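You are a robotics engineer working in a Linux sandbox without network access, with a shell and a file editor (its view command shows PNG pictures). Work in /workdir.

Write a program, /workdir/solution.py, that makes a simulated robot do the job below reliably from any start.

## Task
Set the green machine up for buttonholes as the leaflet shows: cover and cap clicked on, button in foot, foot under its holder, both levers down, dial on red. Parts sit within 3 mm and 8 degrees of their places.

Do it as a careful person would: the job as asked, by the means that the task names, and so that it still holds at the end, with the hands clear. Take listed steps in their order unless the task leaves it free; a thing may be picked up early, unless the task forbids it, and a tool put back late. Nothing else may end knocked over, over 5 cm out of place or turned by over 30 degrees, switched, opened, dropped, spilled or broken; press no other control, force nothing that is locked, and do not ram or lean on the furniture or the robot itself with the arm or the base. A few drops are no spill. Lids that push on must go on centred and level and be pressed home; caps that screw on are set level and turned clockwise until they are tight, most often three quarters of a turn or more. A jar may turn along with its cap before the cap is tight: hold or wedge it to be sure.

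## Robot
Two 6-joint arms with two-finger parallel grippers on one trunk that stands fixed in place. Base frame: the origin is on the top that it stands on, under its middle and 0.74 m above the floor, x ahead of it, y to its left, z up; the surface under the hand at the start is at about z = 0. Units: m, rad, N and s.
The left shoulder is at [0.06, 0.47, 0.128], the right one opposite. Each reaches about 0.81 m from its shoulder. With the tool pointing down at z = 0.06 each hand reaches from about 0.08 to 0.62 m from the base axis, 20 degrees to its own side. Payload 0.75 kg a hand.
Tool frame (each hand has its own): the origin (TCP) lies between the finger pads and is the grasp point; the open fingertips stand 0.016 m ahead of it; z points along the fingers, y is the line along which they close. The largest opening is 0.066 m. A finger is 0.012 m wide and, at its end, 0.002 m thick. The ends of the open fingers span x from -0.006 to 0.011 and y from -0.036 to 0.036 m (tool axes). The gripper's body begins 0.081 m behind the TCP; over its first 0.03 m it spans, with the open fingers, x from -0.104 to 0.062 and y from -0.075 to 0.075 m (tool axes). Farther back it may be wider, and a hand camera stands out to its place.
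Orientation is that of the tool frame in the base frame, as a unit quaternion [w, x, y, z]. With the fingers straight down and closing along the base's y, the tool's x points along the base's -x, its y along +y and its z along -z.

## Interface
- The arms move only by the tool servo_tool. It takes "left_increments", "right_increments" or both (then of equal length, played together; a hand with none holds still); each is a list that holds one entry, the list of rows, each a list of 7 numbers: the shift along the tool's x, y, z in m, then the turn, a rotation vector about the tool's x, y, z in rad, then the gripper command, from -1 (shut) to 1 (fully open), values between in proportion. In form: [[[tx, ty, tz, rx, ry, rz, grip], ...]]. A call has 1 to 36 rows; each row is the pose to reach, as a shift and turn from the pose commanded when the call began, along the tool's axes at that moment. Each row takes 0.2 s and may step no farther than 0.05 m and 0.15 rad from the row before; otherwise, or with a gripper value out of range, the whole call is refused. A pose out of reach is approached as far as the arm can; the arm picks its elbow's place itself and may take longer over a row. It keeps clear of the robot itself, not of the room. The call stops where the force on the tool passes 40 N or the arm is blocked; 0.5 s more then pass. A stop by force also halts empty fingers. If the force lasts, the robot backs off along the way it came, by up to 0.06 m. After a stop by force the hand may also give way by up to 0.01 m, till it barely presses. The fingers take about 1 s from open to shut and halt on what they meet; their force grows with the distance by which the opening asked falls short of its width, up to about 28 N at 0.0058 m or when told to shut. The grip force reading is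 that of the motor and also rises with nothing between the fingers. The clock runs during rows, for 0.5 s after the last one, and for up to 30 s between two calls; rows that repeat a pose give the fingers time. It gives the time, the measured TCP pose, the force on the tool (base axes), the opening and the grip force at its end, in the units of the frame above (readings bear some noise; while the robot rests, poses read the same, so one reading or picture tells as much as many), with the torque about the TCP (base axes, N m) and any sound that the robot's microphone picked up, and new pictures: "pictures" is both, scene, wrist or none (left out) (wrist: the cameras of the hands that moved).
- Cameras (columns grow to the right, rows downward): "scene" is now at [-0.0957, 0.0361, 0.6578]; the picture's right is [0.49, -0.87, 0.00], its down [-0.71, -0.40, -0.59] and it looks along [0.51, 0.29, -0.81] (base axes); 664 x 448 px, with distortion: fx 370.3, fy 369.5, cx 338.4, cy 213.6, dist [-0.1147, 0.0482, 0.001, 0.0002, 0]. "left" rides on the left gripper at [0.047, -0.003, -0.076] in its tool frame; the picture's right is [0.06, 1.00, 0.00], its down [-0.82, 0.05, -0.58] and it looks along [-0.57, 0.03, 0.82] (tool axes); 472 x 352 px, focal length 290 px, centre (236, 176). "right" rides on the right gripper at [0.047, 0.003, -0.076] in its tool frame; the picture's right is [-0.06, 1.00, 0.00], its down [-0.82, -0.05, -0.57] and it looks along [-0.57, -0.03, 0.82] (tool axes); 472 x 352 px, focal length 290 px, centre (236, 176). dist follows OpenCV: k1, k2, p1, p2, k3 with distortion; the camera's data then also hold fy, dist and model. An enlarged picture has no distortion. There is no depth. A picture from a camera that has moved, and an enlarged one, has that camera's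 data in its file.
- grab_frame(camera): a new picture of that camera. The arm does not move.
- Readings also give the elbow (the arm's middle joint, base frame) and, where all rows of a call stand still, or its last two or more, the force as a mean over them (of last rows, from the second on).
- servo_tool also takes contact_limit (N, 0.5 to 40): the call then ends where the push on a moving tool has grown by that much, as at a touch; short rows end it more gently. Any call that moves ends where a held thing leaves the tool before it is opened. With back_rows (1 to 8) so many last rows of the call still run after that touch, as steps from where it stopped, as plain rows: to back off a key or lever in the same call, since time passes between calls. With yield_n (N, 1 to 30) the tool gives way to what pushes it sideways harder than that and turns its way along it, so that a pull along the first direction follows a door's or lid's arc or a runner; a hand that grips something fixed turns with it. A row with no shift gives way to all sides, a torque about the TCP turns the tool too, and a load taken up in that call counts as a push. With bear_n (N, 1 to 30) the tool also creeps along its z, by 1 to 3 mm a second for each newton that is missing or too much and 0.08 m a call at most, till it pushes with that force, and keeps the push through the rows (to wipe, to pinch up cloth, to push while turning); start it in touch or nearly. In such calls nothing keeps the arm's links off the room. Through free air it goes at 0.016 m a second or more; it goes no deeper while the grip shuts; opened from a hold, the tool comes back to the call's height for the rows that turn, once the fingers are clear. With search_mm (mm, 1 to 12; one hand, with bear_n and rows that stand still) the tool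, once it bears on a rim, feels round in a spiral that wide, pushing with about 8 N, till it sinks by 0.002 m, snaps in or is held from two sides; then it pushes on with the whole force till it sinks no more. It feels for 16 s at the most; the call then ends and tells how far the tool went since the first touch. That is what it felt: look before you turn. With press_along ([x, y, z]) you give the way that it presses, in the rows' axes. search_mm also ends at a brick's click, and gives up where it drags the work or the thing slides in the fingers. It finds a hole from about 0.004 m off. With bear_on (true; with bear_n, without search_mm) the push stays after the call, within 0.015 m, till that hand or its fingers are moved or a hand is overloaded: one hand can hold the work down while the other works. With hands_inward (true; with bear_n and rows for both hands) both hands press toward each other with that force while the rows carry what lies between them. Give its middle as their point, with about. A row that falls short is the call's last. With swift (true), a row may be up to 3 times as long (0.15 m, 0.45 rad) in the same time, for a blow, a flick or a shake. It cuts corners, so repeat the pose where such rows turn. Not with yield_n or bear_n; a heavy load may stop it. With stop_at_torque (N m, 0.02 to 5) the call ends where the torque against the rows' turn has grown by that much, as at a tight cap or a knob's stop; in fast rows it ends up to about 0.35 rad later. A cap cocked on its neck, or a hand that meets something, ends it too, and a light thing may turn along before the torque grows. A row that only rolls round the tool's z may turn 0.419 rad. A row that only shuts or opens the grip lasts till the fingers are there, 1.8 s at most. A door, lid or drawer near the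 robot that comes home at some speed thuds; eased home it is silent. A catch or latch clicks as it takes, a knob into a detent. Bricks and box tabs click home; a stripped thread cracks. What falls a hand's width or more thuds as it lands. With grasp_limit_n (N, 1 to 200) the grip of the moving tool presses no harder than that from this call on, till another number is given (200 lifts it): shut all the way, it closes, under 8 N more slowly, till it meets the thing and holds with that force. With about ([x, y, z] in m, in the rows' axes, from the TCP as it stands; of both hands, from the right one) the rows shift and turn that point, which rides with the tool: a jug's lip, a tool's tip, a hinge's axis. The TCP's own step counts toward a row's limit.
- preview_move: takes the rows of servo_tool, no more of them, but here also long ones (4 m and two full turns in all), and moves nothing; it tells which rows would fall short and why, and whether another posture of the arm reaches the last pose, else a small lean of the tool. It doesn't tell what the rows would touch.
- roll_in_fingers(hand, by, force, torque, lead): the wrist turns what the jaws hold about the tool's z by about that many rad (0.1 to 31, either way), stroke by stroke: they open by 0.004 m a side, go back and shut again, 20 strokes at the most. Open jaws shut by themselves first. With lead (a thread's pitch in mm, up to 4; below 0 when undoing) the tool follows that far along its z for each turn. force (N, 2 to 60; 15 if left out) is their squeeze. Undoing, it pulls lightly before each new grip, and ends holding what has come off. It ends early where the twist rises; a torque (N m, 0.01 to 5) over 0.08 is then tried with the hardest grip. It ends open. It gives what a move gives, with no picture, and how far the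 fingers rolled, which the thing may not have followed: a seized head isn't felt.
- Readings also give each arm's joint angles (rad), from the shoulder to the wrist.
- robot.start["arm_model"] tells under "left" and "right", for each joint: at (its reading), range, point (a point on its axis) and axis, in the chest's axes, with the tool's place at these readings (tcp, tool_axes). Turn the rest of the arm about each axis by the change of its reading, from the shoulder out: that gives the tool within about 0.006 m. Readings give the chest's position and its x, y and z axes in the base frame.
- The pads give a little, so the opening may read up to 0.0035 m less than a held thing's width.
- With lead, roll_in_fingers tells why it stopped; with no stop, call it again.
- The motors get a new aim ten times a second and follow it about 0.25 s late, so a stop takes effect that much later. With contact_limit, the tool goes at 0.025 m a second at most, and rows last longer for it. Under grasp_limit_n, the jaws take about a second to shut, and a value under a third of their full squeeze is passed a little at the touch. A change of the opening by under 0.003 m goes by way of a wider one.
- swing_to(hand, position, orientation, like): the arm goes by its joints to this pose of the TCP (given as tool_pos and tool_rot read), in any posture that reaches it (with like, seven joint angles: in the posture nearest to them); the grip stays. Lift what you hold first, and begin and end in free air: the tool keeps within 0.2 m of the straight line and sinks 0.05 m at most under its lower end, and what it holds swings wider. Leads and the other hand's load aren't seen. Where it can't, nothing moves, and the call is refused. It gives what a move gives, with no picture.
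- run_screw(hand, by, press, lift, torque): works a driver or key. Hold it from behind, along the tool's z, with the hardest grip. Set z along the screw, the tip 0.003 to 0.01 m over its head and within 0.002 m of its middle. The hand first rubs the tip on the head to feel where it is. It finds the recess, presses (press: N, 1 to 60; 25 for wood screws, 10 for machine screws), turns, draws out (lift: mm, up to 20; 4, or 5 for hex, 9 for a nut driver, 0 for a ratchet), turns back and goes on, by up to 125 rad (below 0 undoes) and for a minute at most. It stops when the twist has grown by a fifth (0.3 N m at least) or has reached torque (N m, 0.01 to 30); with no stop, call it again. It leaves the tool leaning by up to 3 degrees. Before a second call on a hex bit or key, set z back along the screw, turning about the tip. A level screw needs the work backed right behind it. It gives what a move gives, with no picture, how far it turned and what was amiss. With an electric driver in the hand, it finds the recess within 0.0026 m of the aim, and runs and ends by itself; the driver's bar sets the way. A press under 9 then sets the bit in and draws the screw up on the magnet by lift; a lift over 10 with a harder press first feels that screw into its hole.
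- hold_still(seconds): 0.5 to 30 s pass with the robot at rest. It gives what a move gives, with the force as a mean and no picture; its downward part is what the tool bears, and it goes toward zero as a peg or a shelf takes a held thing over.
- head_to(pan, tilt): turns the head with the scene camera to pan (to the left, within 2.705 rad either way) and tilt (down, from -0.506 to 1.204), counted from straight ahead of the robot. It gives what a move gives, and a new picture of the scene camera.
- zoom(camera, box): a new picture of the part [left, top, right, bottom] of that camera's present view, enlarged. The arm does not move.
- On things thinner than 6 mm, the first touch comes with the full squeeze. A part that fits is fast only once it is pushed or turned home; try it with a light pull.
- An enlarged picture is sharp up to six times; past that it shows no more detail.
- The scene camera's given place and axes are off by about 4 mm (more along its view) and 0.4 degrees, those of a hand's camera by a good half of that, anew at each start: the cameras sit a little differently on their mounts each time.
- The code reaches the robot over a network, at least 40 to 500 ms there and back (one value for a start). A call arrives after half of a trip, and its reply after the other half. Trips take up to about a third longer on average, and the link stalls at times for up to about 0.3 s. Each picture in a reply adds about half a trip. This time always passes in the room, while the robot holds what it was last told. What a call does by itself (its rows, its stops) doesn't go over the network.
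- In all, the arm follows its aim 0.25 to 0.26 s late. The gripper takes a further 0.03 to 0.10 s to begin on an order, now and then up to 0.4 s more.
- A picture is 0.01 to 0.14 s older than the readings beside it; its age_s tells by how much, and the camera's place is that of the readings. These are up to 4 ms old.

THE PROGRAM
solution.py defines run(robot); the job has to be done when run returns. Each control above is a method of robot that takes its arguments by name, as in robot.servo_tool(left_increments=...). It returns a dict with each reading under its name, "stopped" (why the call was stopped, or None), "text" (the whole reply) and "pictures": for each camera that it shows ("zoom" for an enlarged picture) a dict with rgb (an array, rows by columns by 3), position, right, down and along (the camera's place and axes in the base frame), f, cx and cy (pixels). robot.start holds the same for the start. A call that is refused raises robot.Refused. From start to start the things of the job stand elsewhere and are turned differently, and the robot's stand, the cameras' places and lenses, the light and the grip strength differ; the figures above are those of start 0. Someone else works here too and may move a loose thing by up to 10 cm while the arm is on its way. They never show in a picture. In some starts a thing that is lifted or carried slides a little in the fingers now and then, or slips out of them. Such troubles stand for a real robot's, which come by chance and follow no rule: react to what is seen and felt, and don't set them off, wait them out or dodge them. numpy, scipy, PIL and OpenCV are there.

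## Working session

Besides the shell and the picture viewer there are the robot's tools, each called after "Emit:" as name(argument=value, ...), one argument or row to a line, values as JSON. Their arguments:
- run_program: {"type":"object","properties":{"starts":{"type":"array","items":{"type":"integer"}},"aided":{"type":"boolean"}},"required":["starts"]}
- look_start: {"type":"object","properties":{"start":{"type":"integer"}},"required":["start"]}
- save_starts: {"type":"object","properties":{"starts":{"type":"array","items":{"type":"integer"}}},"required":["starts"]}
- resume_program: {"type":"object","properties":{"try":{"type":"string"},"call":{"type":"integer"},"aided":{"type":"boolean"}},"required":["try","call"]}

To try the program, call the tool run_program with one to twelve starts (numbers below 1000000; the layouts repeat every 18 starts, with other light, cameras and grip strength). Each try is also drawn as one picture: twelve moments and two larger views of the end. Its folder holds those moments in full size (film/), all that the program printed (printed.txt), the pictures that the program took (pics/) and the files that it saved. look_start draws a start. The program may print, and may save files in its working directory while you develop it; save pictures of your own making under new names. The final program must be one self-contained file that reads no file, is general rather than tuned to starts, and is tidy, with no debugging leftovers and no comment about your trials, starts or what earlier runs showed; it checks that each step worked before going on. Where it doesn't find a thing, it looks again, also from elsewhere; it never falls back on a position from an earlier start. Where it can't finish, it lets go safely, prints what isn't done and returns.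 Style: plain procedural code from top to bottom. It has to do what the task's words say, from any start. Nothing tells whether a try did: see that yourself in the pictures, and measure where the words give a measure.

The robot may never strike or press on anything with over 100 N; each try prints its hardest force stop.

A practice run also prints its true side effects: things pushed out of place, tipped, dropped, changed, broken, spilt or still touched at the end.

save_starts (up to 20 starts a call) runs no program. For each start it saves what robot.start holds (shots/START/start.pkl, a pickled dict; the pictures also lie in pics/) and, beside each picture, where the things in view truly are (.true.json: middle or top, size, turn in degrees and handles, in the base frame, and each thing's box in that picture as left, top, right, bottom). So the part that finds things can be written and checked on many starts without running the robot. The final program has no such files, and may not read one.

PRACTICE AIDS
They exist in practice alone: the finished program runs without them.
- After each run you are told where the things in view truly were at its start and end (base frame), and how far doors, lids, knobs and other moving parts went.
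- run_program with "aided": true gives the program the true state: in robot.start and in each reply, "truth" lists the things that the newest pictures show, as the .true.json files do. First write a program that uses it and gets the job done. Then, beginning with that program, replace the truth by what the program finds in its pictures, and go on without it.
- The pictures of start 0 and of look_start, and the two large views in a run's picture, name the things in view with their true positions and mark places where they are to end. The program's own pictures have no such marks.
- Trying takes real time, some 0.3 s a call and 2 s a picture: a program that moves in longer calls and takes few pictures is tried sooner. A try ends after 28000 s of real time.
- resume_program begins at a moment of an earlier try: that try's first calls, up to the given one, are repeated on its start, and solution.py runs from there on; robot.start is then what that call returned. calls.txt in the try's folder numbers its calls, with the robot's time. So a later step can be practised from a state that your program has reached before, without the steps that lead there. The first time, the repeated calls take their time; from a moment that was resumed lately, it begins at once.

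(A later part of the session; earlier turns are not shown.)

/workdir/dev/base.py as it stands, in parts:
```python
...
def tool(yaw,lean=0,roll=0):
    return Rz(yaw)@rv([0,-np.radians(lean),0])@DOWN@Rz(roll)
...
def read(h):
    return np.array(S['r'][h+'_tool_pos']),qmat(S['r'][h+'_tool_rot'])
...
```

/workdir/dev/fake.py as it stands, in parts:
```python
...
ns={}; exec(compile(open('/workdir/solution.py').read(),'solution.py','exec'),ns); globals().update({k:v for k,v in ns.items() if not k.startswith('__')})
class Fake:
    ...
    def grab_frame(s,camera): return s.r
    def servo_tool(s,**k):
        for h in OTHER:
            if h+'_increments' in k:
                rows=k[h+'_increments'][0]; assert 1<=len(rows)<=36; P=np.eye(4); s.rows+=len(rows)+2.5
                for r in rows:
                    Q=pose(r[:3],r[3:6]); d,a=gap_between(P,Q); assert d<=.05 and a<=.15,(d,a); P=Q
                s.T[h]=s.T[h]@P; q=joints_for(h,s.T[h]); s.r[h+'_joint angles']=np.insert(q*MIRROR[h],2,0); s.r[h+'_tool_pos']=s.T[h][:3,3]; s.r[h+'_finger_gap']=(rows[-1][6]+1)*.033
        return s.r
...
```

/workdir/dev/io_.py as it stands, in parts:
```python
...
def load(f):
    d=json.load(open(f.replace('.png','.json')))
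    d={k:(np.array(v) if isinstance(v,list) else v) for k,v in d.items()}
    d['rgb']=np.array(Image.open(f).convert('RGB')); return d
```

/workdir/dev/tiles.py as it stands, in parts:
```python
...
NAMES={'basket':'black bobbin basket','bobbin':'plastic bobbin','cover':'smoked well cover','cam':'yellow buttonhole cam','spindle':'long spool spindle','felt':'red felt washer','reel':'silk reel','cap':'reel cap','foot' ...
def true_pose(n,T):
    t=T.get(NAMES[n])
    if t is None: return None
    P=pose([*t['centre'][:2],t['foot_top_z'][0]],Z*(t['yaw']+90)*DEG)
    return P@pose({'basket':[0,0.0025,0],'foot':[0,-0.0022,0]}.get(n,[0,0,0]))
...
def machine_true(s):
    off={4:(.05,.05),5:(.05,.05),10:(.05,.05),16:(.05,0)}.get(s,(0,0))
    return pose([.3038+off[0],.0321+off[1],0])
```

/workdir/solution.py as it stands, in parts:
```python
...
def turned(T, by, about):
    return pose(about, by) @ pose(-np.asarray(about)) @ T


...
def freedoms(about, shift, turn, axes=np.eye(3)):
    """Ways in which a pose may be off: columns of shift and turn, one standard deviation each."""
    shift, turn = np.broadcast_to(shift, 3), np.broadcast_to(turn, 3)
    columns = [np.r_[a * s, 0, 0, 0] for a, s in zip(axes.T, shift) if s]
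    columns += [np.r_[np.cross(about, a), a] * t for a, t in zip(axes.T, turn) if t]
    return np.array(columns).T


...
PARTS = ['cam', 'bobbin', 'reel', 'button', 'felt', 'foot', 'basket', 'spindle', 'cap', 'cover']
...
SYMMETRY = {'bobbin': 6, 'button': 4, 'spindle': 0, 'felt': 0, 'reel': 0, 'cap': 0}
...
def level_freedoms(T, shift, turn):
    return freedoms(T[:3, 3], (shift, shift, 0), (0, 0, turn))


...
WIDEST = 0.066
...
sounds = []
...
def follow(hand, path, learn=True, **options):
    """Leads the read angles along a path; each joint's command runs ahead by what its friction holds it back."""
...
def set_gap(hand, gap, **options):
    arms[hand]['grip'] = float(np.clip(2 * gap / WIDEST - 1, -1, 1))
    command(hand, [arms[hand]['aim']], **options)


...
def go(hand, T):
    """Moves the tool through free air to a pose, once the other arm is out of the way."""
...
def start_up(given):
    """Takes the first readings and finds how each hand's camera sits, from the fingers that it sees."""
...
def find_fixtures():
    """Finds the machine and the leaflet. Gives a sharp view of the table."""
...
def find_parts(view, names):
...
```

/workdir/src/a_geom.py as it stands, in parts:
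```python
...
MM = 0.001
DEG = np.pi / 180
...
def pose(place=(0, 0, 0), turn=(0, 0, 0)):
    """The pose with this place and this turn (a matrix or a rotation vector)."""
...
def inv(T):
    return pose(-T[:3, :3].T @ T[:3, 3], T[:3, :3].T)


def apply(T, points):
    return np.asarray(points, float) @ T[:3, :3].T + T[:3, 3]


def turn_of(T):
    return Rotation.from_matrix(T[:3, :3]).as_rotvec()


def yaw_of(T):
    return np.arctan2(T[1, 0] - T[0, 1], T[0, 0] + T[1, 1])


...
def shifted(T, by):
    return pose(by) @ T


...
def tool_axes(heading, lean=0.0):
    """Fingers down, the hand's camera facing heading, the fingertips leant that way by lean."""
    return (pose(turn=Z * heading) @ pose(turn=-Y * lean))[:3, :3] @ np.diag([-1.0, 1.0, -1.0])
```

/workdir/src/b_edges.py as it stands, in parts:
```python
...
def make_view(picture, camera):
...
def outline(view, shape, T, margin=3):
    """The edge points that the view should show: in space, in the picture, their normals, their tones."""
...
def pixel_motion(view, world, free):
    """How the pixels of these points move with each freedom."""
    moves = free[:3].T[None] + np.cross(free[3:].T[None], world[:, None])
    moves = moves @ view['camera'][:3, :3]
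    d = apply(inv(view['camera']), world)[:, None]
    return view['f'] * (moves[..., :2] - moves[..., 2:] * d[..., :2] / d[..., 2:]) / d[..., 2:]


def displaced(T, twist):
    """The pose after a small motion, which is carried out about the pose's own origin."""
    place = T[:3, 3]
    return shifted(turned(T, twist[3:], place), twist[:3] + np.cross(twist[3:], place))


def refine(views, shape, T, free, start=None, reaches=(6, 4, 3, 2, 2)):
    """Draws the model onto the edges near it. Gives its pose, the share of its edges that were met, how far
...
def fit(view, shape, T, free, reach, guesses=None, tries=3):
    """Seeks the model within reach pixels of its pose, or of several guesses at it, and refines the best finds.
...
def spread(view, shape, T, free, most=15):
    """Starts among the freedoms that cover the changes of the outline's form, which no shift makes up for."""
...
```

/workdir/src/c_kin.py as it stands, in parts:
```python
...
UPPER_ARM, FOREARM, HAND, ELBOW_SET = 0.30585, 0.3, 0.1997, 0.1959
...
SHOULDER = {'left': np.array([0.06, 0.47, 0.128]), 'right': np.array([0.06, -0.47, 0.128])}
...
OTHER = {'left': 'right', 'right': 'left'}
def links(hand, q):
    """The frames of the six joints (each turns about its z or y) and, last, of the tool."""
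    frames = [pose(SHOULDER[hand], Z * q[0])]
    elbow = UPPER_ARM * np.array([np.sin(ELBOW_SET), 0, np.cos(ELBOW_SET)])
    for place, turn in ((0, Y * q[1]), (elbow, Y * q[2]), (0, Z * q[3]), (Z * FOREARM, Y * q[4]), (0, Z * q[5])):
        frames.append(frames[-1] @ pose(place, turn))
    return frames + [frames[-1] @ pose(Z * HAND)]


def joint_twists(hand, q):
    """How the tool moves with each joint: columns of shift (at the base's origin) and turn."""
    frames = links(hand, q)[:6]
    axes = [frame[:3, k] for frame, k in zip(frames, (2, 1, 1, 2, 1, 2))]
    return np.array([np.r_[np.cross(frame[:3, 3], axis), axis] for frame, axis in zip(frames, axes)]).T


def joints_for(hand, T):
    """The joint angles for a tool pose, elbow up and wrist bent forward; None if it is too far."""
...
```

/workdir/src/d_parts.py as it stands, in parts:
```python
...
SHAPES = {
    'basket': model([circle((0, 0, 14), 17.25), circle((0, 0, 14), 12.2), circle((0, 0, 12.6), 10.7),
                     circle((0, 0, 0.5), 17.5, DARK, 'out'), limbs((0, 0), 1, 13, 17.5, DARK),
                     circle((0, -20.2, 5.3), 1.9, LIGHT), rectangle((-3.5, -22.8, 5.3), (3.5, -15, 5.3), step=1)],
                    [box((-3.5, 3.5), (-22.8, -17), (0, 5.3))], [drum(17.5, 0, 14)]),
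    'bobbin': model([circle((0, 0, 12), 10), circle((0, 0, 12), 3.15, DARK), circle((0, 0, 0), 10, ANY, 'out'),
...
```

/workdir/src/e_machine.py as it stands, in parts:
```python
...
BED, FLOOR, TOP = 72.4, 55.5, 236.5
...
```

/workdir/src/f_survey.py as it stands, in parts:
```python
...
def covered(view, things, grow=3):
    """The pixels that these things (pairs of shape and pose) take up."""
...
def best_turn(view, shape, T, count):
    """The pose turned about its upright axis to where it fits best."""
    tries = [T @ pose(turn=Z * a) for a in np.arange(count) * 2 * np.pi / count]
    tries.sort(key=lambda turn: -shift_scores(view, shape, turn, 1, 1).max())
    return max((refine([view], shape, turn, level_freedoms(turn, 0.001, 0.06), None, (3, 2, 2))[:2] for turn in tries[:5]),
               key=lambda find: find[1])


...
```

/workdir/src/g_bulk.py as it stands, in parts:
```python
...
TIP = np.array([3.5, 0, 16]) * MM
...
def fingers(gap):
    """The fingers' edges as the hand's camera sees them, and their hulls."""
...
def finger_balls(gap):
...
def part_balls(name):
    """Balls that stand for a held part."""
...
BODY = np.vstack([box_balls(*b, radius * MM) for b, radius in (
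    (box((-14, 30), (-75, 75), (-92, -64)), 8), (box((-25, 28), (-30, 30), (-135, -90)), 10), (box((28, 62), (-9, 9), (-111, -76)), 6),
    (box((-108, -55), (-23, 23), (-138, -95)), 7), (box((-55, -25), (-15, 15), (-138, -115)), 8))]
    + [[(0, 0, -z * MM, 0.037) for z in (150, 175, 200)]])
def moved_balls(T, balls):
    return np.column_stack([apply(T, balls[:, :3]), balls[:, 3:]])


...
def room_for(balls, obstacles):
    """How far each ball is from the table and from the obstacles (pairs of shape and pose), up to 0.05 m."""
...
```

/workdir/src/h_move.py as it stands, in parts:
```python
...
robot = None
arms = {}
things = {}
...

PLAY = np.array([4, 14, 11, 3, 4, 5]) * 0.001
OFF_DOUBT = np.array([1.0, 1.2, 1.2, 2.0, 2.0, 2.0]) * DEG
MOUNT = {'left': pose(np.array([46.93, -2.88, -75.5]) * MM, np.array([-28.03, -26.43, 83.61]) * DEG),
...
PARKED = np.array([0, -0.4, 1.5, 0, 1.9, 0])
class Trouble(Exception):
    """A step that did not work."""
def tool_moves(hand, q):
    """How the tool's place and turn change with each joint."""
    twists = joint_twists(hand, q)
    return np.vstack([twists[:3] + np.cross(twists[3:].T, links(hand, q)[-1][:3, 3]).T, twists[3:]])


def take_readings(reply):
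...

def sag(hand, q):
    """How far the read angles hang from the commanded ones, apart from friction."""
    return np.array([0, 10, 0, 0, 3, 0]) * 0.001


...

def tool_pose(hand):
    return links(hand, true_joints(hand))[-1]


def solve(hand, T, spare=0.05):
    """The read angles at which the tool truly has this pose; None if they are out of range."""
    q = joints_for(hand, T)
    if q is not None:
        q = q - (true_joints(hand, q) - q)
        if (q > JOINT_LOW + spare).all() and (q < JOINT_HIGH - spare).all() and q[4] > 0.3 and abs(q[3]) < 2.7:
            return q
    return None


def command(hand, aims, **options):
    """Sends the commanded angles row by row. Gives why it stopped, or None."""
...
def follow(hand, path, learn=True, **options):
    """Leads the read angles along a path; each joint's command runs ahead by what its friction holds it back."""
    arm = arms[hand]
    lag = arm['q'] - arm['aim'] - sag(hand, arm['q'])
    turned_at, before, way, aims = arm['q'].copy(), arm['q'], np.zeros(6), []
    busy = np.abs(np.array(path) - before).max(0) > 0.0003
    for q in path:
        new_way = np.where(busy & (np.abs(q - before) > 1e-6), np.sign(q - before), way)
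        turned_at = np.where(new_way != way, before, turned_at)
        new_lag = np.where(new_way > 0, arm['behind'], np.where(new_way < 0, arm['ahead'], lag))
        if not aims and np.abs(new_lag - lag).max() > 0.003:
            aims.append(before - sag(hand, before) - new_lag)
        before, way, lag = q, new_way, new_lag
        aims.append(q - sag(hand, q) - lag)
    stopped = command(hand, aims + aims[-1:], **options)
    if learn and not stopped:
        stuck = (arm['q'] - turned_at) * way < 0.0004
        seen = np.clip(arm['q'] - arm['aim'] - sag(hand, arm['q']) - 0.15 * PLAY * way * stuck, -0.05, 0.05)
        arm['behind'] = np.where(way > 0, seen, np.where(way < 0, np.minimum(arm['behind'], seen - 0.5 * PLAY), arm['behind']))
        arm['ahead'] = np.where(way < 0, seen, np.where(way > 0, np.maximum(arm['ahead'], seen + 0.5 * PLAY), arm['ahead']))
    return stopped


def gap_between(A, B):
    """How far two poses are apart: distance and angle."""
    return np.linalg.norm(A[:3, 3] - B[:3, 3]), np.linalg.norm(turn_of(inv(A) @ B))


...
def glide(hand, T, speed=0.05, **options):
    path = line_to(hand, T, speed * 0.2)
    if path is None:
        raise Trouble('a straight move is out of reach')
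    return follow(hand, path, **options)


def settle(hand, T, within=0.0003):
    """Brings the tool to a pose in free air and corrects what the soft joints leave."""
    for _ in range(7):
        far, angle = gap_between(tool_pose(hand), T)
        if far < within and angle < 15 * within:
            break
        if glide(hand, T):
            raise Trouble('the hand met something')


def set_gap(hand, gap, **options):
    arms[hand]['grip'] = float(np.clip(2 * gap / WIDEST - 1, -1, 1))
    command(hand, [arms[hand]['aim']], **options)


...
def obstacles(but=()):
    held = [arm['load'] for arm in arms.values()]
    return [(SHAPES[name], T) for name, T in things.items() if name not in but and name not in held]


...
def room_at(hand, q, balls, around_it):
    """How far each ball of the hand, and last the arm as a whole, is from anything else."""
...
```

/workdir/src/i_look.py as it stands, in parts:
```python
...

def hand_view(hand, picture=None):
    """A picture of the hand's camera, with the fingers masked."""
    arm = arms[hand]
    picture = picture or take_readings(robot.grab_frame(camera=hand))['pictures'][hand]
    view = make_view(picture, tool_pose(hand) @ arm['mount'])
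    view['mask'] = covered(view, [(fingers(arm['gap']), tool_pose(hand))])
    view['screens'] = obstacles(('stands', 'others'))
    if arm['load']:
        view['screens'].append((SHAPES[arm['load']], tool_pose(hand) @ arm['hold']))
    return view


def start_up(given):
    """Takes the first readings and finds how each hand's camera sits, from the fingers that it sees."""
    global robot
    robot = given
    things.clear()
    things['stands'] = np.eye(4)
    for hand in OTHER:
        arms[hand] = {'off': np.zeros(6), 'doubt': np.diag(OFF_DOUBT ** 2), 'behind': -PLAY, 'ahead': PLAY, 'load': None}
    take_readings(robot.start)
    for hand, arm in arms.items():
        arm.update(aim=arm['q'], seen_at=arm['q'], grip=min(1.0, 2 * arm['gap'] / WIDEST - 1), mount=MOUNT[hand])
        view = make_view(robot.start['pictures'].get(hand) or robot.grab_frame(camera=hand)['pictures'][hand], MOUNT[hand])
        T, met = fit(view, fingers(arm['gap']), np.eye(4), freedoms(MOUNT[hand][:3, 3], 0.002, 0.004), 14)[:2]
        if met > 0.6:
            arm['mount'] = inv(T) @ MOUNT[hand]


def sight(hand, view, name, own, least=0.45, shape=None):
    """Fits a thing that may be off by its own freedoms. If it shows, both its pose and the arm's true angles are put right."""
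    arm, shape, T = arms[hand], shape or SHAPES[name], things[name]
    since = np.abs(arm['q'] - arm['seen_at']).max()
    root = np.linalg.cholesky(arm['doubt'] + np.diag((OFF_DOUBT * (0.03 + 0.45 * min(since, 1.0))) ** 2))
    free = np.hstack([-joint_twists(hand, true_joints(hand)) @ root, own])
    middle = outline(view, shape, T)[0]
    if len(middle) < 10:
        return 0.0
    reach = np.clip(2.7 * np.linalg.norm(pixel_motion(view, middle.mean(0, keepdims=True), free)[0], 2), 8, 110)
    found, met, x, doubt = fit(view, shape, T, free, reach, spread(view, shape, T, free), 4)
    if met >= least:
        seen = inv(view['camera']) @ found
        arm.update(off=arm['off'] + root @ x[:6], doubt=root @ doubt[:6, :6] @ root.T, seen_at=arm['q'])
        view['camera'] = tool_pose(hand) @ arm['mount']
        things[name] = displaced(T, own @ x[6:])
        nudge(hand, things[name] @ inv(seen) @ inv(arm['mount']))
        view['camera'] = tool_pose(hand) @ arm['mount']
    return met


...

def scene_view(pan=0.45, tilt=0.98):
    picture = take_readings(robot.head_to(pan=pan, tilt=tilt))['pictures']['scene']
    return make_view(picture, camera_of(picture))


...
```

```bash
cd /workdir; python - <<'E'
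import re
p='src/c_kin.py'; s=open(p).read()
s=s.replace('''    """The frames of the six joints (each turns about its z or y) and, last, of the tool."""
    frames = [pose(SHOULDER[hand], Z * q[0])]''','''    """The frames of the six joints (each turns about its z or y) and, last, of the tool.
    Two more numbers after the angles shift the whole arm along x and y."""
    frames = [pose(SHOULDER[hand] + np.r_[q[6:], 0, 0, 0][:3], Z * q[0])]''')
open(p,'w').write(s)

p='src/h_move.py'; s=open(p).read()
s=s.replace('''PLAY = np.array([4, 14, 11, 3, 4, 5]) * 0.001
OFF_DOUBT = np.array([1.0, 1.2, 1.2, 2.0, 2.0, 2.0]) * DEG''','''PLAY = np.array([3, 12, 7, 3, 4, 4]) * 0.001
OFF_DOUBT = np.r_[np.array([1.0, 1.2, 1.2, 2.0, 2.0, 2.0]) * DEG, 0.005, 0.005]''')
a=s.index('def sag('); b=s.index('def tool_pose')
s=s[:a]+'''def sag(q):
    """How far the read angles hang from the commanded ones under the arm's weight, and how its friction grows with it."""
    lever = 0.61 * np.sin(q[1] + ELBOW_SET) + 0.39 * np.sin(q[1] + q[2])
    lever += 0.09 * (np.sin(q[1] + q[2]) * np.cos(q[4]) + np.cos(q[1] + q[2]) * np.cos(q[3]) * np.sin(q[4]))
    return np.array([0, 25 * lever - 3, 2, 0, 1, 0]) * 0.001, np.array([1, 0.33 + abs(lever), 1, 1, 1, 1])


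def lag_of(hand):
    """How far friction holds the read angles back now."""
    hang, growth = sag(arms[hand]['q'])
    return (arms[hand]['q'] - arms[hand]['aim'] - hang) / growth


def aim_for(q, lag):
    hang, growth = sag(q)
    return q - hang - growth * lag


def true_joints(hand, q=None):
    return np.r_[arms[hand]['q'] if q is None else q, 0, 0] + arms[hand]['off']


'''+s[b:]
s=s.replace('''    q = joints_for(hand, T)
    if q is not None:
        q = q - (true_joints(hand, q) - q)''','''    off = arms[hand]['off']
    q = joints_for(hand, shifted(T, -np.r_[off[6:], 0]))
    if q is not None:
        q = q - off[:6]''')
s=s.replace("lag = arm['q'] - arm['aim'] - sag(hand, arm['q'])\n    turned_at","lag = lag_of(hand)\n    turned_at")
s=s.replace("aims.append(before - sag(hand, before) - new_lag)","aims.append(aim_for(before, new_lag))").replace("aims.append(q - sag(hand, q) - lag)","aims.append(aim_for(q, lag))")
s=s.replace("np.clip(arm['q'] - arm['aim'] - sag(hand, arm['q']) - 0.15 * PLAY * way * stuck, -0.05, 0.05)","np.clip(lag_of(hand) - 0.15 * PLAY * way * stuck, -0.05, 0.05)")
a=s.index('def settle('); b=s.index('def set_gap')
s=s[:a]+'''def trim(hand, T, point):
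    """Corrects a small sideways miss of a point of the tool with the joints that have least friction."""
    arm, now = arms[hand], tool_pose(hand)
    weights, costs = np.array([5, 5, 0.5, 0.1, 0.1, 0.15]), np.array([0.6, 30, 30, 0.15, 0.15, 0.15])
    moves = tool_moves(hand, true_joints(hand))
    moves[:3] += np.cross(moves[3:].T, now[:3, :3] @ point).T
    moves *= weights[:, None]
    miss = np.r_[apply(T - now, point), turn_of(T @ inv(now))] * weights
    step = np.linalg.solve(moves.T @ moves + np.diag(costs ** 2), moves.T @ miss)
    way, lag, before = np.sign(step) * (np.abs(step) > 0.0005), lag_of(hand), arm['q']
    slack = lag - np.where(way > 0, np.minimum(arm['behind'], lag), np.where(way < 0, np.maximum(arm['ahead'], lag), lag))
    command(hand, [arm['aim'] + step * np.abs(way) + slack] * 2)
    seen = lag_of(hand) - 0.2 * PLAY * way * ((arm['q'] - before) * way < 0.0004)
    arm['behind'] = np.where(way > 0, 0.4 * arm['behind'] + 0.6 * seen, arm['behind'])
    arm['ahead'] = np.where(way < 0, 0.4 * arm['ahead'] + 0.6 * seen, arm['ahead'])


def settle(hand, T, within=0.0006, point=TIP, height=0.0015):
    """Brings a point of the tool to its place in free air and corrects what the soft joints leave."""
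    for k in range(6):
        miss = apply(T - tool_pose(hand), point)
        if k < 3 and (np.hypot(*miss[:2]) > 0.003 or abs(miss[2]) > height or gap_between(tool_pose(hand), T)[1] > 1.5 * DEG):
            if glide(hand, T):
                raise Trouble('the hand met something')
        elif within < np.hypot(*miss[:2]) < 0.005:
            trim(hand, T, point)
        else:
            break


'''+s[b:]
open(p,'w').write(s)

p='src/i_look.py'; s=open(p).read()
s=s.replace("'off': np.zeros(6)","'off': np.zeros(8)")
a=s.index('def sight('); b=s.index('def scene_view')
s=s[:a]+'''def sight(hand, view, name, own=np.zeros((6, 0)), least=0.5, turns=0):
    """Fits a thing that may be off by its own freedoms, and turned any way if turns are to be tried.
    If it shows, both its pose and the arm's true angles are put right."""
    arm, shape, T = arms[hand], SHAPES[name], things[name]
    middle = outline(view, shape, T)[0]
    if len(middle) < 10:
        return 0.0
    since = min(np.abs(arm['q'] - arm['seen_at']).max(), 1.0)
    for drift in (0.04 + 0.12 * since, 0.7):
        root = np.linalg.cholesky(arm['doubt'] + np.diag((OFF_DOUBT * drift) ** 2))
        free = np.hstack([-np.hstack([joint_twists(hand, true_joints(hand)), np.eye(6)[:, :2]]) @ root, own])
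        reach = np.clip(3 * np.linalg.norm(pixel_motion(view, middle.mean(0, keepdims=True), free)[0], 2), 10, 110)
        found, met, x, doubt = fit(view, shape, T, free, reach, spread(view, shape, T, free), 4)
        if turns and met > 0.2:
            T = T @ pose(turn=Z * yaw_of(inv(found) @ best_turn(view, shape, found, turns)[0]))
            found, met, x, doubt = refine([view], shape, T, free, x)
        if met >= least:
            seen = inv(view['camera']) @ found
            arm.update(off=arm['off'] + root @ x[:8], doubt=root @ doubt[:8, :8] @ root.T, seen_at=arm['q'])
            things[name] = displaced(T, own @ x[8:])
            nudge(hand, things[name] @ inv(seen) @ inv(arm['mount']))
            aim_view(hand, view)
            break
    return met


def nudge(hand, T):
    """Takes this for the tool's true pose."""
    for _ in range(2):
        now = tool_pose(hand)
        miss = np.r_[(T - now)[:3, 3], turn_of(T @ inv(now))]
        arms[hand]['off'] = arms[hand]['off'] + np.r_[np.linalg.solve(tool_moves(hand, true_joints(hand)), miss), 0, 0]


'''+s[b:]
a=s.index('def hand_view('); b=s.index('def start_up')
s=s[:a]+'''def aim_view(hand, view):
    arm = arms[hand]
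    view['camera'] = tool_pose(hand) @ arm['mount']
    view['screens'] = obstacles(('stands', 'others'))
    if arm['load']:
        view['screens'].append((SHAPES[arm['load']], tool_pose(hand) @ arm['hold']))


def hand_view(hand, picture=None):
    """A picture of the hand's camera, with the fingers masked."""
    view = make_view(picture or take_readings(robot.grab_frame(camera=hand))['pictures'][hand], np.eye(4))
    aim_view(hand, view)
    view['mask'] = covered(view, [(fingers(arms[hand]['gap']), tool_pose(hand))])
    return view


'''+s[b:]
open(p,'w').write(s)
E
cat > src/j_plan.py <<'E'


# ---------------------------------------------------------------- choosing grips and places

# Where the fingertips take a part, and how wide it is there (mm).
GRIPS = {'basket': ((0, 0, 8), 35), 'bobbin': ((0, 0, 8.5), 20), 'cover': ((-16.2, 0, 5.5), 26.2), 'cam': ((0, 0, 8.5), 35.4),
         'spindle': ((0, 0, 14), 26), 'felt': ((0, 0, 0.8), 28), 'reel': ((0, 0, 36), 29.4), 'cap': ((0, 0, 6), 16.2),
         'foot': ((-57, 0, 2.5), 21), 'button': ((0, 0, 0.8), 20)}
KEYED = ('basket', 'cover', 'cam', 'foot')
FLAT_SIDED = ('cover', 'foot')

# A part's place on the machine, the heights above it at which it enters and is let go, and from where it comes (mm).
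SEATS = {'basket': ((0, 0, FLOOR), 4.4, 0, (-15, 0, 42)), 'bobbin': ((0, 0, FLOOR + 1.5), 12.5, 5.5, (-15, 0, 42)),
         'cover': ((0, 0, BED - 2.6), 2.7, 0, (-25, 0, 22)), 'cam': ((45.2, -96.1, TOP + 0.3), 10, 0, (0, 0, 35)),
         'spindle': ((47, -190, TOP - 12.5), 12.5, 0, (0, 0, 35)), 'felt': ((47, -190, TOP + 8.1), 69.4, 0, (0, 0, 90)),
         'reel': ((47, -190, TOP + 12.1), 65.4, 0, (0, 0, 85)), 'cap': ((47, -190, TOP + 66.1), 11.4, 0, (0, 0, 32)),
         'foot': ((72, 0, BED), 0.5, 0, (0, 65, 5)), 'button': ((121.5, 0, BED + 2.9), 3.9, 3.5, (0, 15, 28))}

# The hands, headings and leans with which a part can be put on the machine, the best first.
AT_WELL = [('left', 180, -35), ('left', 180, -30), ('left', 180, -40)]
ON_TOP = [('right', heading, lean) for lean in (-25, -32) for heading in (-135, -150, -120, -165, -105, 180, -90)]
PLACINGS = {'basket': AT_WELL, 'bobbin': AT_WELL, 'cover': AT_WELL, 'foot': [('left', 180, -42), ('left', 180, -47)],
            'cam': [('left', heading, lean) for lean in (-35, -42) for heading in (120, 135, 105, 150, 90, 165, 75)] + ON_TOP,
            'spindle': ON_TOP, 'felt': ON_TOP, 'reel': ON_TOP, 'cap': ON_TOP,
            'button': [('left', heading, lean) for lean in (-30, -38, -45) for heading in (100, 90, 110, 80)]}
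HOVER = 0.05


def seat_of(name):
    return things['machine'] @ pose(np.array(SEATS[name][0]) * MM)


def grip_pose(name, heading, lean):
    """The tool's pose in the part's frame."""
    tip = TIP + X * 2.5 * MM * np.clip(lean / 25, -1, 1)
    return pose(np.array(GRIPS[name][0]) * MM, tool_axes(heading * DEG, lean * DEG)) @ pose(-tip)


def heading_of(T):
    return np.arctan2(-T[0, 1], T[1, 1])


def opening(name):
    return (GRIPS[name][1] + 13) * MM


def backed(T, by=HOVER):
    return T @ pose(-Z * by)


def leeway(hand, poses, gap, but=()):
    """How much more room than it needs the empty hand has at these poses; the need grows from the fingertips backward."""
    qs = [solve(hand, T, 0.1) for T in poses]
    if any(q is None or q[2] < 0.5 for q in qs) or np.abs(np.diff(qs + qs[:1], axis=0)).max() > 0.9:
        return -1.0
    balls, around_it = np.vstack([BODY, finger_balls(gap)]), obstacles(but)
    need = np.r_[np.clip(0.14 * (0.006 - balls[:, 2]), -0.002, 0.01), 0.01]
    return min((room_at(hand, q, balls, around_it) - need).min() for q in qs)


def pick_room(hand, name, grasp, but=()):
    return leeway(hand, [grasp, backed(grasp, 0.02), backed(grasp), shifted(grasp, 0.03 * Z)], opening(name), (name, *but))


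def placings(name):
    """Those of a part's placings for which there is room now."""
    found = []
    for hand, heading, lean in PLACINGS[name]:
        _, entry, let_go, away = SEATS[name]
        T = seat_of(name) @ grip_pose(name, heading, lean)
        poses = [shifted(T, things['machine'][:3, :3] @ by * MM) for by in (Z * let_go, Z * entry, np.array(away))]
        if leeway(hand, poses, (GRIPS[name][1] + 4) * MM, list(GRIPS) if name in ('bobbin', 'button') else [name]) > -0.003:
            found.append((hand, heading, lean))
    return found


def best_pick(name, place, grips, but=()):
    """Of these grips (hand, heading on the part, lean), the best at a place: its worth, the grip and the tool's pose."""
    best = (-1.0, None, None)
    for rank, (hand, heading, lean) in enumerate(grips):
        grasp = place @ grip_pose(name, heading, lean)
        room = pick_room(hand, name, grasp, but)
        if room > -0.001:
            q = solve(hand, grasp)
            worth = 1 + min(room, 0.004) * 150 - 0.3 * rank / len(grips) - 0.1 * abs(q[3]) - 0.04 * np.abs(q - arms[hand]['q']).sum()
            best = max(best, (worth, (hand, heading, lean), grasp), key=lambda pick: pick[0])
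    return best


def fitting_grips(name, ways):
    """The grips on a part that allow these placings."""
    if name in KEYED:
        return ways
    return [(hand, heading, lean) for hand, lean in dict.fromkeys(way[::2] for way in ways) for heading in range(0, 360, 15)]


def any_grips(name, hand):
    headings = (0, 180) if name in FLAT_SIDED else range(0, 360, 20)
    return [(hand, heading, lean) for lean in (-12, 0, -25, 15, -38, 30) for heading in headings]


def free_places(name, near):
    """Poses at which a part could stand on the table, clear of the rest, the nearest to a point first."""
    places = np.mgrid[0.1:0.42:0.03, -0.15:0.46:0.03, 0:1].reshape(3, -1).T
    room = room_for(np.column_stack([places + 0.06 * Z, np.zeros(len(places))]), [(shape, shifted(T, 0.055 * Z)) for shape, T in obstacles([name])])
    places = places[room > 0.045]
    for place in places[np.argsort(np.linalg.norm(places - near, axis=1))]:
        for turn in (0, -45, 45, -90, 90) if name in KEYED else (0,):
            T = pose(place, Z * turn * DEG)
            if room_for(moved_balls(shifted(T, 0.05 * Z), part_balls(name)), [(shape, shifted(at, 0.05 * Z)) for shape, at in obstacles([name])]).min() > 0.02:
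                yield T


def stand_for(name, hand, hold, near, then=None):
    """Where a part that is held so can be put down and, if grips are given, be taken again with one of them."""
    for count, T in enumerate(free_places(name, near)):
        turns = [T] if name in KEYED else [T @ pose(turn=Z * a * DEG) for a in range(0, 360, 30)]
        worth, T = max(((min(pick_room(hand, name, turn @ inv(hold)), 0.002), turn) for turn in turns), key=lambda find: find[0])
        if worth > 0 and (then is None or best_pick(name, T, then)[0] > 0.9):
            return T
        if count > 120:
            break
    return None


def plan_pick(name, onward=True):
    """The next grip for a part: hand, tool's pose, and the grips that are to follow if it has to be put down first."""
    ways = placings(name) if onward else []
    if onward and not ways:
        raise Trouble('no room to put the %s on the machine' % name)
    then = fitting_grips(name, ways)
    _, grip, grasp = best_pick(name, things[name], then)
    if grip:
        return grip[0], grasp, None
    for hand in OTHER:
        grips = any_grips(name, hand)
        for _ in range(5):
            _, grip, grasp = best_pick(name, things[name], grips)
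            if grip is None:
                break
            if stand_for(name, hand, inv(grasp) @ things[name], meeting_point(name, hand, then), then or None) is not None:
                return hand, grasp, then
            grips = [other for other in grips if other[2] != grip[2]]
    return None, None, None


def meeting_point(name, hand, then):
    """Near where a part is best put down between two grips."""
    if not then:
        return np.array([0.25, 0.36, 0])
    return np.array([0.19, -0.03, 0] if then[0][0] == 'right' or hand == 'right' else [0.22, 0.2, 0])
E
cat > dev/pl.py <<'E'
from tiles import *
import time,json
class R: pass
def setup(s):
    things.clear(); things['stands']=np.eye(4)
    for h in OTHER: arms[h]={'off':np.zeros(8),'q':PARKED.copy(),'load':None,'gap':.066}
    T={t['name']:t for t in json.load(open(f'/workdir/shots/{s}/pics/000_scene.true.json'))['things']}
    things['machine']=things['others']=machine_true(s)
    for n in NAMES:
        P=true_pose(n,T)
        if P is not None: things[n]=P
    if s==15: things['spindle']=pose([.526,.04,0])
if __name__=='__main__':
  import tiles,dv
  for s in map(int,sys.argv[1:]):
    setup(s); out=[]; t0=time.time()
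    for n in ['basket','bobbin','cover','cam','spindle','felt','reel','cap','foot','button']:
        if n in things:
          try:
            w=placings(n); h,g,then=plan_pick(n)
            txt=f"{n}[{len(w)}]"+('X' if h is None else f"{h[0]}{np.degrees(np.arcsin(-g[2,0])):.0f}")
            if then:
                S=stand_for(n,h,inv(g)@things[n],meeting_point(n,h,then),then); txt+=f">({S[0,3]:.2f},{S[1,3]:.2f},{np.degrees(yaw_of(S)):.0f})"
          except Trouble as e: txt=f'{n}:noroom'
          out.append(txt)
        things[n]=seat_of(n)
    print(s,' '.join(out),f'{time.time()-t0:.0f}s',flush=True)
E
cd dev; (python pl.py 0 1 2 3 4 5 6 7 8 > /tmp/a.txt 2>&1 &) ; timeout 500 python pl.py 9 10 11 12 13 14 15 16 17; sleep 5; cat /tmp/a.txt
```

```text
9 basket[1]l-35 bobbin[2]l-35 cover[3]l-35 cam[18]l-35 spindle[12]r-25 felt[12]l-12>(0.19,-0.03,150) reel[12]r-25 cap[12]r-32 foot[2]X button[1]l-45 7s
10 basket[2]l-12>(0.22,0.21,0) bobbin[2]l-35 cover[3]l-30 cam[16]l-35 spindle[12]l-12>(0.19,-0.03,0) felt[12]l-12>(0.19,-0.03,150) reel[6]l-12>(0.19,-0.03,0) cap[11]l-12>(0.19,-0.03,0) foot[2]l-42 button[3]l-38 11s
11 basket[2]l-12>(0.16,0.21,0) bobbin[2]l-35 cover[3]l-35 cam[18]l-42 spindle[12]l-12>(0.19,-0.03,0) felt[12]l-12>(0.16,-0.03,0) reel[12]l-12>(0.19,-0.03,0) cap[12]l-12>(0.19,-0.03,30) foot[2]l-12>(0.22,0.21,0) button[3]l-38 10s
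12 basket[2]l-12>(0.25,0.18,-90) bobbin[2]l-35 cover[3]l-35 cam[18]l-12>(0.22,0.21,0) spindle[12]r-32 felt[12]l-0>(0.19,-0.03,120) reel[12]l-12>(0.19,-0.03,30) cap[12]r-25 foot[2]l-0>(0.22,0.21,0) button[3]l-38 6s
13 basket[2]l-12>(0.25,0.21,0) bobbin[2]l-35 cover[3]l-12>(0.25,0.21,0) cam[18]l-35 spindle[12]l-12>(0.19,-0.03,0) felt[12]l-12>(0.16,-0.03,0) reel[12]l-12>(0.19,-0.03,0) cap[12]r-32 foot[2]l-38>(0.22,0.21,0) button[3]l-38 8s
14 basket[2]l-12>(0.22,0.21,0) bobbin[2]l-35 cover[3]l-12>(0.22,0.21,0) cam[18]l-12>(0.22,0.21,-45) spindle[12]l-12>(0.19,-0.03,0) felt[12]l-0>(0.16,-0.03,120) reel[12]l-12>(0.19,-0.03,0) cap[12]l-12>(0.19,-0.03,0) foot[2]l-0>(0.22,0.21,0) button[3]l-38 14s
15 basket[2]l-35 bobbin[2]l-35 cover[3]l-12>(0.22,0.15,-90) cam[18]l-35 spindle[12]X felt[12]l-12>(0.19,-0.03,120) reel[12]l-12>(0.19,-0.03,0) cap[12]r-25 foot[2]l-42 button[3]l-38 7s
16 basket[2]l-12>(0.25,0.21,0) bobbin[2]l-35 cover[3]l-35 cam[15]l-42 spindle[12]l-12>(0.19,-0.09,90) felt[12]l-12>(0.19,-0.09,150) reel[12]r-25 cap[12]r-25 foot[2]l-42 button:noroom 7s
17 basket[2]l-35 bobbin[2]l-35 cover[3]l-0>(0.22,0.21,45) cam[18]l-35 spindle[12]r-25 felt[12]l-12>(0.16,-0.03,-60) reel[12]l-12>(0.19,-0.03,60) cap[12]l-12>(0.19,-0.03,30) foot[2]X button[3]l-38 10s
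0 basket[2]l-35 bobbin[2]l-35 cover[3]l-0>(0.16,0.12,0) cam[18]l-35 spindle[12]l-12>(0.19,-0.03,30) felt[12]l-12>(0.16,-0.03,-60) reel[12]l-12>(0.19,-0.03,0) cap[12]r-32 foot[2]l-0>(0.22,0.21,0) button[3]l-38 14s
1 basket[2]l-12>(0.22,0.21,45) bobbin[2]l-35 cover[3]l-35 cam[18]l-35 spindle[12]l-12>(0.19,-0.03,120) felt[12]l-12>(0.16,-0.06,-150) reel[12]l-12>(0.19,-0.03,0) cap[12]r-25 foot[2]l-42 button[3]l-38 10s
2 basket[2]l-35 bobbin[2]l-35 cover[3]l-12>(0.22,0.21,0) cam[18]l-35 spindle[12]l-12>(0.19,-0.03,0) felt[12]l-12>(0.19,-0.03,120) reel[12]l-12>(0.19,-0.03,30) cap[12]l-12>(0.19,-0.03,0) foot[2]l-0>(0.22,0.21,0) button[3]l-38 8s
3 basket[2]l-35 bobbin[2]l-35 cover[3]l-35 cam[18]l-35 spindle[12]r-32 felt[12]l-12>(0.16,-0.03,150) reel[12]l-12>(0.19,-0.03,0) cap[12]r-25 foot[2]l-38>(0.22,0.21,0) button[2]l-38 6s
4 basket[2]l-35 bobbin[2]l-35 cover[3]l-35 cam[16]l-35 spindle[12]l-12>(0.19,-0.03,0) felt[12]l-0>(0.19,-0.03,120) reel[6]l-12>(0.19,-0.03,0) cap[11]l-12>(0.19,-0.03,0) foot[2]l-12>(0.22,0.21,0) button[3]l-38 7s
5 basket[2]l-12>(0.22,0.21,0) bobbin[2]l-35 cover[3]l-12>(0.22,0.21,0) cam[16]l-12>(0.22,0.21,0) spindle[12]l-12>(0.19,-0.03,0) felt[12]l-12>(0.19,-0.03,0) reel[6]l-12>(0.19,-0.03,0) cap[11]l-12>(0.19,-0.03,0) foot[2]l-12>(0.22,0.21,0) button[3]l-38 10s
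6 basket[2]l-35 bobbin[2]l-35 cover[3]l-35 cam[18]r-25 spindle[12]r-32 felt[12]l-12>(0.16,-0.03,-30) reel[12]l-12>(0.19,-0.03,60) cap[12]l-12>(0.19,-0.03,90) foot[2]l-42 button[3]l-38 10s
7 basket[2]l-35 bobbin[2]l-35 cover[3]l-35 cam[18]l-0>(0.25,0.24,-45) spindle[12]l-12>(0.19,-0.03,30) felt[12]l-12>(0.19,-0.03,120) reel[12]r-25 cap[12]l-0>(0.19,-0.03,0) foot[2]X button[3]l-38 11s
```

```bash
cd /workdir; sed -i "s/'felt': ((0, 0, 0.8), 28)/'felt': ((0, 0, -0.5), 28)/" src/j_plan.py
cat > src/k_hands.py <<'E'


# ---------------------------------------------------------------- taking a part

def part_pose(hand):
    return tool_pose(hand) @ arms[hand]['hold']


def get_bearings(hand):
    """Finds out how the arm's true angles lie off the read ones, by looking at the machine."""
    views = {'left': [((-75, 45, 150), 140, -25), ((-45, 70, 200), -55, 20), ((-75, -10, 140), 180, -40)],
             'right': [((-85, -190, 200), -140, -35), ((-70, -170, 270), 50, 20), ((20, -170, 310), -135, -25)]}
    found = 0
    for place, heading, lean in views[hand]:
        T = things['machine'] @ pose(np.array(place) * MM, tool_axes(heading * DEG, lean * DEG))
        if solve(hand, T) is not None:
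            go(hand, T)
            found += sight(hand, hand_view(hand), 'machine') >= 0.5
    if not found:
        raise Trouble('the %s hand did not see the machine' % hand)


def spot(hand, name):
    """Looks at a loose part from near by and puts its pose right. Tells whether it is there."""
    own = level_freedoms(things[name], 0.003, 0.06 if SYMMETRY.get(name, 1) else 0)
    return sight(hand, hand_view(hand), name, own, 0.5, 72 if name in ('basket', 'cam', 'bobbin', 'button') else 0) >= 0.5


def feel(hand, view):
    """Finds how the part lies in the fingers. Tells whether it is still there."""
    arm, tool = arms[hand], tool_pose(hand)
    name, T = arm['load'], part_pose(hand)
    if arm['gap'] < GRIPS[name][1] * MM * 0.6:
        return False
    pivot = apply(tool, TIP - 0.003 * Z)
    spin = freedoms(T[:3, 3], 0, (0, 0, 0.03 if SYMMETRY.get(name, 1) else 0), T[:3, :3])
    free = np.hstack([freedoms(pivot, (0.001, 0.0005, 0.001), (0.01, 0.02, 0.005), tool[:3, :3]), spin])
    found, met = fit(view, SHAPES[name], T, free, 10)[:2]
    if met < 0.6:
        turns = [(turned(T, tool[:3, 1] * a * DEG, pivot), np.zeros(free.shape[1])) for a in range(-40, 41, 5)]
        wide = fit(view, SHAPES[name], T, free * 3, 30, turns, 6)[:2]
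        found, met = wide if wide[1] > met + 0.08 else (found, met)
    if met > 0.4:
        arm['hold'] = inv(tool) @ found
    aim_view(hand, view)
    return met


def follow_part(name, grasp, before):
    """A grip that was planned for a part at another pose."""
    return things[name] @ inv(before) @ grasp if name in KEYED else shifted(grasp, (things[name] - before)[:3, 3])


def take(name, onward=True):
    """Takes a part and lifts it. Gives the hand, and the grips that are to follow if it has to be put down first."""
    for _ in range(6):
        hand, grasp, then = plan_pick(name, onward)
        if hand is None:
            raise Trouble('no room to take the ' + name)
        arm, planned = arms[hand], things[name]
        arm['grip'] = 2 * opening(name) / WIDEST - 1
        go(hand, backed(grasp))
        if not spot(hand, name):
            raise Trouble('the %s is not where it was' % name)
        moved_to = follow_part(name, grasp, planned)
        if np.dot(gap_between(moved_to, grasp), (1, 0.05)) > 0.02 or pick_room(hand, name, moved_to) < -0.003:
            continue
        glide(hand, backed(moved_to, 0.022))
        spot(hand, name)
        grasp = follow_part(name, grasp, planned)
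        settle(hand, backed(grasp, 0.012), 0.001)
        glide(hand, grasp, 0.03)
        settle(hand, grasp, 0.001)
        hold = inv(tool_pose(hand)) @ things[name]
        set_gap(hand, 0)
        if abs(arm['gap'] - GRIPS[name][1] * MM + 0.001) < 0.003:
            arm.update(load=name, hold=shifted(hold, -Y * apply(hold, np.array(GRIPS[name][0]) * MM)[1]))
            glide(hand, shifted(tool_pose(hand), 0.03 * Z))
            feel(hand, hand_view(hand))
            return hand, then
        set_gap(hand, opening(name))
        glide(hand, backed(grasp))
    raise Trouble('the %s could not be taken' % name)


# ---------------------------------------------------------------- putting it down

def let_go(hand, wider=0.008):
    """Opens the fingers and draws them back."""
    arm = arms[hand]
    name, things[arm['load']] = arm['load'], part_pose(hand)
    set_gap(hand, GRIPS[name][1] * MM + wider)
    arm['load'] = None
    glide(hand, backed(tool_pose(hand), 0.012), 0.025)
    glide(hand, backed(tool_pose(hand), 0.035))


def put_down(hand, then):
    """Stands the held part on the table, where it can be taken with one of those grips."""
    arm = arms[hand]
    name = arm['load']
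    place = stand_for(name, hand, arm['hold'], meeting_point(name, hand, then), then or None)
    if place is None:
        raise Trouble('no room to put the %s down' % name)
    go(hand, shifted(place, 0.03 * Z) @ inv(arm['hold']))
    feel(hand, hand_view(hand))
    settle(hand, shifted(place, 0.006 * Z) @ inv(arm['hold']), 0.003)
    glide(hand, shifted(tool_pose(hand), -Z * (part_pose(hand)[2, 3] + 0.002)), 0.015, learn=False)
    let_go(hand, 0.013)
    things[name] = pose(things[name][:3, 3] * (1, 1, 0), Z * yaw_of(things[name]))
    if not spot(hand, name):
        raise Trouble('the %s does not stand where it was put' % name)


def fetch(name):
    """Takes a part so that it can be put on the machine. Gives the hand."""
    for _ in range(4):
        hand, then = take(name)
        if then is None:
            return hand
        put_down(hand, then)
    raise Trouble('no fitting grip on the ' + name)


def seat_for(hand):
    """The held part's seat; a round part is turned as suits the hand."""
    arm = arms[hand]
    name, seat = arm['load'], seat_of(arm['load'])
    if name in KEYED:
        return seat
    lean = np.degrees(np.arcsin(-arm['hold'][0, 2]))
    ways = sorted((way for way in placings(name) if way[0] == hand), key=lambda way: abs(way[2] - lean) > 3.5)
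    if not ways:
        raise Trouble('no room to put the %s on the machine' % name)
    return seat @ pose(turn=Z * (ways[0][1] * DEG - heading_of(inv(arm['hold']))))


def look_round(hand):
    view = hand_view(hand)
    feel(hand, view)
    sight(hand, view, 'machine')


def stir(hand, seat, radius, push):
    """Leads the part round in a widening spiral while it bears down."""
    arm = arms[hand]
    start = shifted(tool_pose(hand), -Z * push)
    start[:2, 3] += (seat - part_pose(hand))[:2, 3]
    shares = np.r_[np.linspace(0.15, 1, 24), np.linspace(0.9, 0, 8)]
    path = [solve(hand, shifted(start, radius * share * np.array([np.cos(k * 0.8), np.sin(k * 0.8), 0])), 0) for k, share in enumerate(shares)]
    follow(hand, [q for q in path if q is not None], learn=False)


def put_on(hand):
    """Puts the held part on its place on the machine."""
    arm = arms[hand]
    name, seat = arm['load'], seat_for(hand)
    entry, release, away = (np.array(value) * MM for value in SEATS[name][1:])

    def tool_at(by):
        return shifted(seat, things['machine'][:3, :3] @ by) @ inv(arm['hold'])

    def height():
        return (part_pose(hand) - seat)[2, 3]

    go(hand, tool_at(away))
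    look_round(hand)
    if name == 'foot':
        settle(hand, tool_at(away * (1, 1, 0) + 0.004 * Z), 0.002)
    else:
        glide(hand, tool_at(Z * max(entry + 0.009, 0.022 if name == 'basket' else 0)))
    for attempt in range(4):
        glide(hand, tool_at(Z * (entry + 0.003)), 0.025)
        look_round(hand)
        settle(hand, tool_at(Z * (entry + 0.003)), 0.0005, arm['hold'][:3, 3], 0.002)
        goal = max(release, entry - 0.008)
        glide(hand, shifted(tool_pose(hand), Z * (goal - height() - 0.003)), 0.01, learn=False)
        report('down', hand, seat)
        if height() > goal + 0.0012:
            stir(hand, seat, 0.003, 0.005)
            report('stirred', hand, seat)
        if height() < goal + 0.0015:
            break
        glide(hand, tool_at(Z * (entry + 0.008)), 0.025)
    else:
        look_round(hand)
        raise Trouble('the %s did not go on' % name)
    if goal > release:
        glide(hand, shifted(tool_pose(hand), Z * (release - height() - 0.004)), 0.03, learn=False)
        report('home', hand, seat)
    extra(hand, seat)
    let_go(hand, 0.005)
    things[name] = seat
E
cat > dev/base3.py <<'E'


import pickle, time, traceback
np.set_printoptions(suppress=True, precision=1, linewidth=200)
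LOG = []
TRUTH = {}
NAMES={'basket':'black bobbin basket','bobbin':'plastic bobbin','cover':'smoked well cover','cam':'yellow buttonhole cam','spindle':'long spool spindle','felt':'red felt washer','reel':'silk reel','cap':'reel cap','foot':'grey sliding foot','button':'coat button'}
NPIC = [0]
def dbg(*a): print(*a)
_command = command
def command(hand, aims, **options):
    q0 = arms[hand]['q']
    r = _command(hand, aims, **options)
    LOG.append(dict(kind='cmd', hand=hand, q0=q0, aims=np.array(aims), q=arms[hand]['q'], stopped=r, gap=arms[hand]['gap'], text=sounds[-1], options=options))
    odd = [l for l in sounds[-1].split('\n') if not l.startswith(('t:', 'left', 'right', 'chest', 'head'))and 'truth' not in l]
    if odd: dbg('    !', ' | '.join(odd)[:300])
    return r
_hand_view = hand_view
def hand_view(hand, picture=None):
    reply = take_readings(robot.grab_frame(camera=hand))
    picture = reply['pictures'][hand]
    ok, jpg = cv2.imencode('.png', picture['rgb'])
    truth = reply.get('truth') or []
    truth = truth if isinstance(truth, dict) else {t['name']: t for t in truth}
    TRUTH.update(truth)
    LOG.append(dict(kind='pic', n=NPIC[0], hand=hand, png=jpg, pic={k: v for k, v in picture.items() if k != 'rgb'}, arm={k: v for k, v in arms[hand].items()}, things=dict(things), truth=truth, t=reply.get('t')))
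    NPIC[0] += 1
    return _hand_view(hand, picture)
def after(hand):
    e = next(e for e in LOG[::-1] if e['kind'] == 'pic'); e['arm2'] = dict(arms[hand]); e['things2'] = dict(things)
def tr(name):
    t = TRUTH.get(NAMES.get(name))
    return '' if not t else f"truth {np.array(t['centre'][:2])*1000} z{t['foot_top_z'][0]*1000:.0f} yaw{t['yaw']+90:.0f} tilt{t['tilt']}"
_sight = sight
def sight(hand, view, name, *a, **k):
    T0 = tool_pose(hand); P0 = things[name]
    m = _sight(hand, view, name, *a, **k); after(hand)
    dbg(f'  #{NPIC[0]-1} sight {name} {m:.2f} tool {(apply(tool_pose(hand)-T0,TIP))*1000} {np.degrees(gap_between(T0,tool_pose(hand))[1]):.1f}', '' if name == 'machine' else f'at {things[name][:3,3]*1000} {np.degrees(yaw_of(things[name])):.0f} {tr(name)}')
    return m
_feel = feel
def feel(hand, view):
    h0 = arms[hand]['hold']; m = _feel(hand, view); after(hand); h = arms[hand]['hold']; P = part_pose(hand)
    dbg(f"  #{NPIC[0]-1} feel {float(m):.2f} gap {arms[hand]['gap']*1000:.1f} d {(h-h0)[:3,3]*1000} {np.degrees(turn_of(h@inv(h0)))} at {P[:3,3]*1000} yaw{np.degrees(yaw_of(P)):.0f} tilt{np.degrees(np.arccos(min(1,P[2,2]))):.1f} {tr(arms[hand]['load'])}")
    return m
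def report(what, hand, seat):
    P = inv(seat) @ part_pose(hand)
    dbg(f"  {what} {(part_pose(hand)-seat)[:3,3]*1000} {np.degrees(turn_of(P))} lag {lag_of(hand)*1000}")
def show(T): return f"{(T[:3,3]*1000).round(1)} {np.degrees(turn_of(T)).round(1)}"
def done(): pickle.dump(LOG, open('log.pkl', 'wb'))
E
cat > dev/t.py <<'E'
def extra(hand, seat):
    arm = arms[hand]; name = arm['load']
    look_round(hand); report('seen', hand, seat)
    if name in ('cover', 'cap'):
        for d in (0.006, 0.012, 0.018):
            glide(hand, shifted(seat, -Z * d) @ inv(arm['hold']), 0.02, learn=False); report(f'press {d}', hand, seat)
            if 'click' in sounds[-1]: break
        look_round(hand)
        glide(hand, tool_pose(hand), learn=False)
def run(given):
  try:
    start_up(given)
    find_parts(find_fixtures(), PARTS)
    dbg('found', list(things), show(things['machine']))
    k = int(round(things['basket'][0, 3] * 100))
    todo = {7: ['basket', 'bobbin', 'cover'], 24: ['cam', 'spindle', 'felt', 'reel', 'cap'], 19: ['cam', 'spindle', 'felt', 'reel', 'cap']}.get(k, ['basket', 'bobbin', 'cover', 'foot'])
    get_bearings('left')
    if 'spindle' in todo: get_bearings('right')
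    for name in todo:
        dbg('==', name)
        try:
            hand = fetch(name); put_on(hand)
            view = hand_view(hand); sight(hand, view, 'machine'); dbg('  end', tr(name), 'seat', seat_of(name)[:3, 3] * 1000)
        except Trouble as e:
            dbg('TROUBLE', e)
            for hand, arm in arms.items():
                if arm['load']: let_go(hand)
  except Exception: dbg(traceback.format_exc())
  finally: done()
E
cat > mk.sh <<'E'
cat src/[a-y]_*.py dev/base3.py ${1:-dev/t.py} > solution.py
E
sh mk.sh; python - <<'E'
import re
p='/workdir/dev/fake.py'; s=open(p).read()
s=s.replace("f=Fake(","ns['sight']=lambda *a,**k:1.0; ns['feel']=lambda *a:1.0\n_sg=ns['set_gap']\ndef sg(h,g,**k):\n    _sg(h,g,**k)\n    if g==0: ns['arms'][h]['gap']=CUR[0]\nCUR=[0]; _tk=ns['take']\ndef tk(n,*a): CUR[0]=ns['GRIPS'][n][1]*.001; return _tk(n,*a)\nns['set_gap']=sg; ns['take']=tk; ns['report']=lambda *a:0\nf=Fake(")
s=s.replace("s.r[h+'_tool_pos']=s.T[h][:3,3];","s.r[h+'_tool_pos']=s.T[h][:3,3]; s.r[h+'_tool_rot']=np.roll(Rotation.from_matrix(s.T[h][:3,:3]).as_quat(),1); s.r['text']='t: 0';")
open(p,'w').write(s)
E
(timeout 500 python dev/fake.py 3 > /tmp/a.txt 2>&1 &); timeout 500 python dev/fake.py 0; sleep 20; cat /tmp/a.txt
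```

```text
found ['stands', 'machine', 'others', 'leaflet', 'cam', 'bobbin', 'reel', 'button', 'felt', 'foot', 'basket', 'spindle', 'cap', 'cover', 'rest'] [296.8  37.7   0. ] [ 0.   0.  -0.6]
== basket
  end  seat [296.8  37.7  55.5]
== bobbin
  end  seat [296.8  37.7  57. ]
== cover
  end  seat [296.8  37.7  69.8]
cpu 48.144532442092896 robot s 137.4
```

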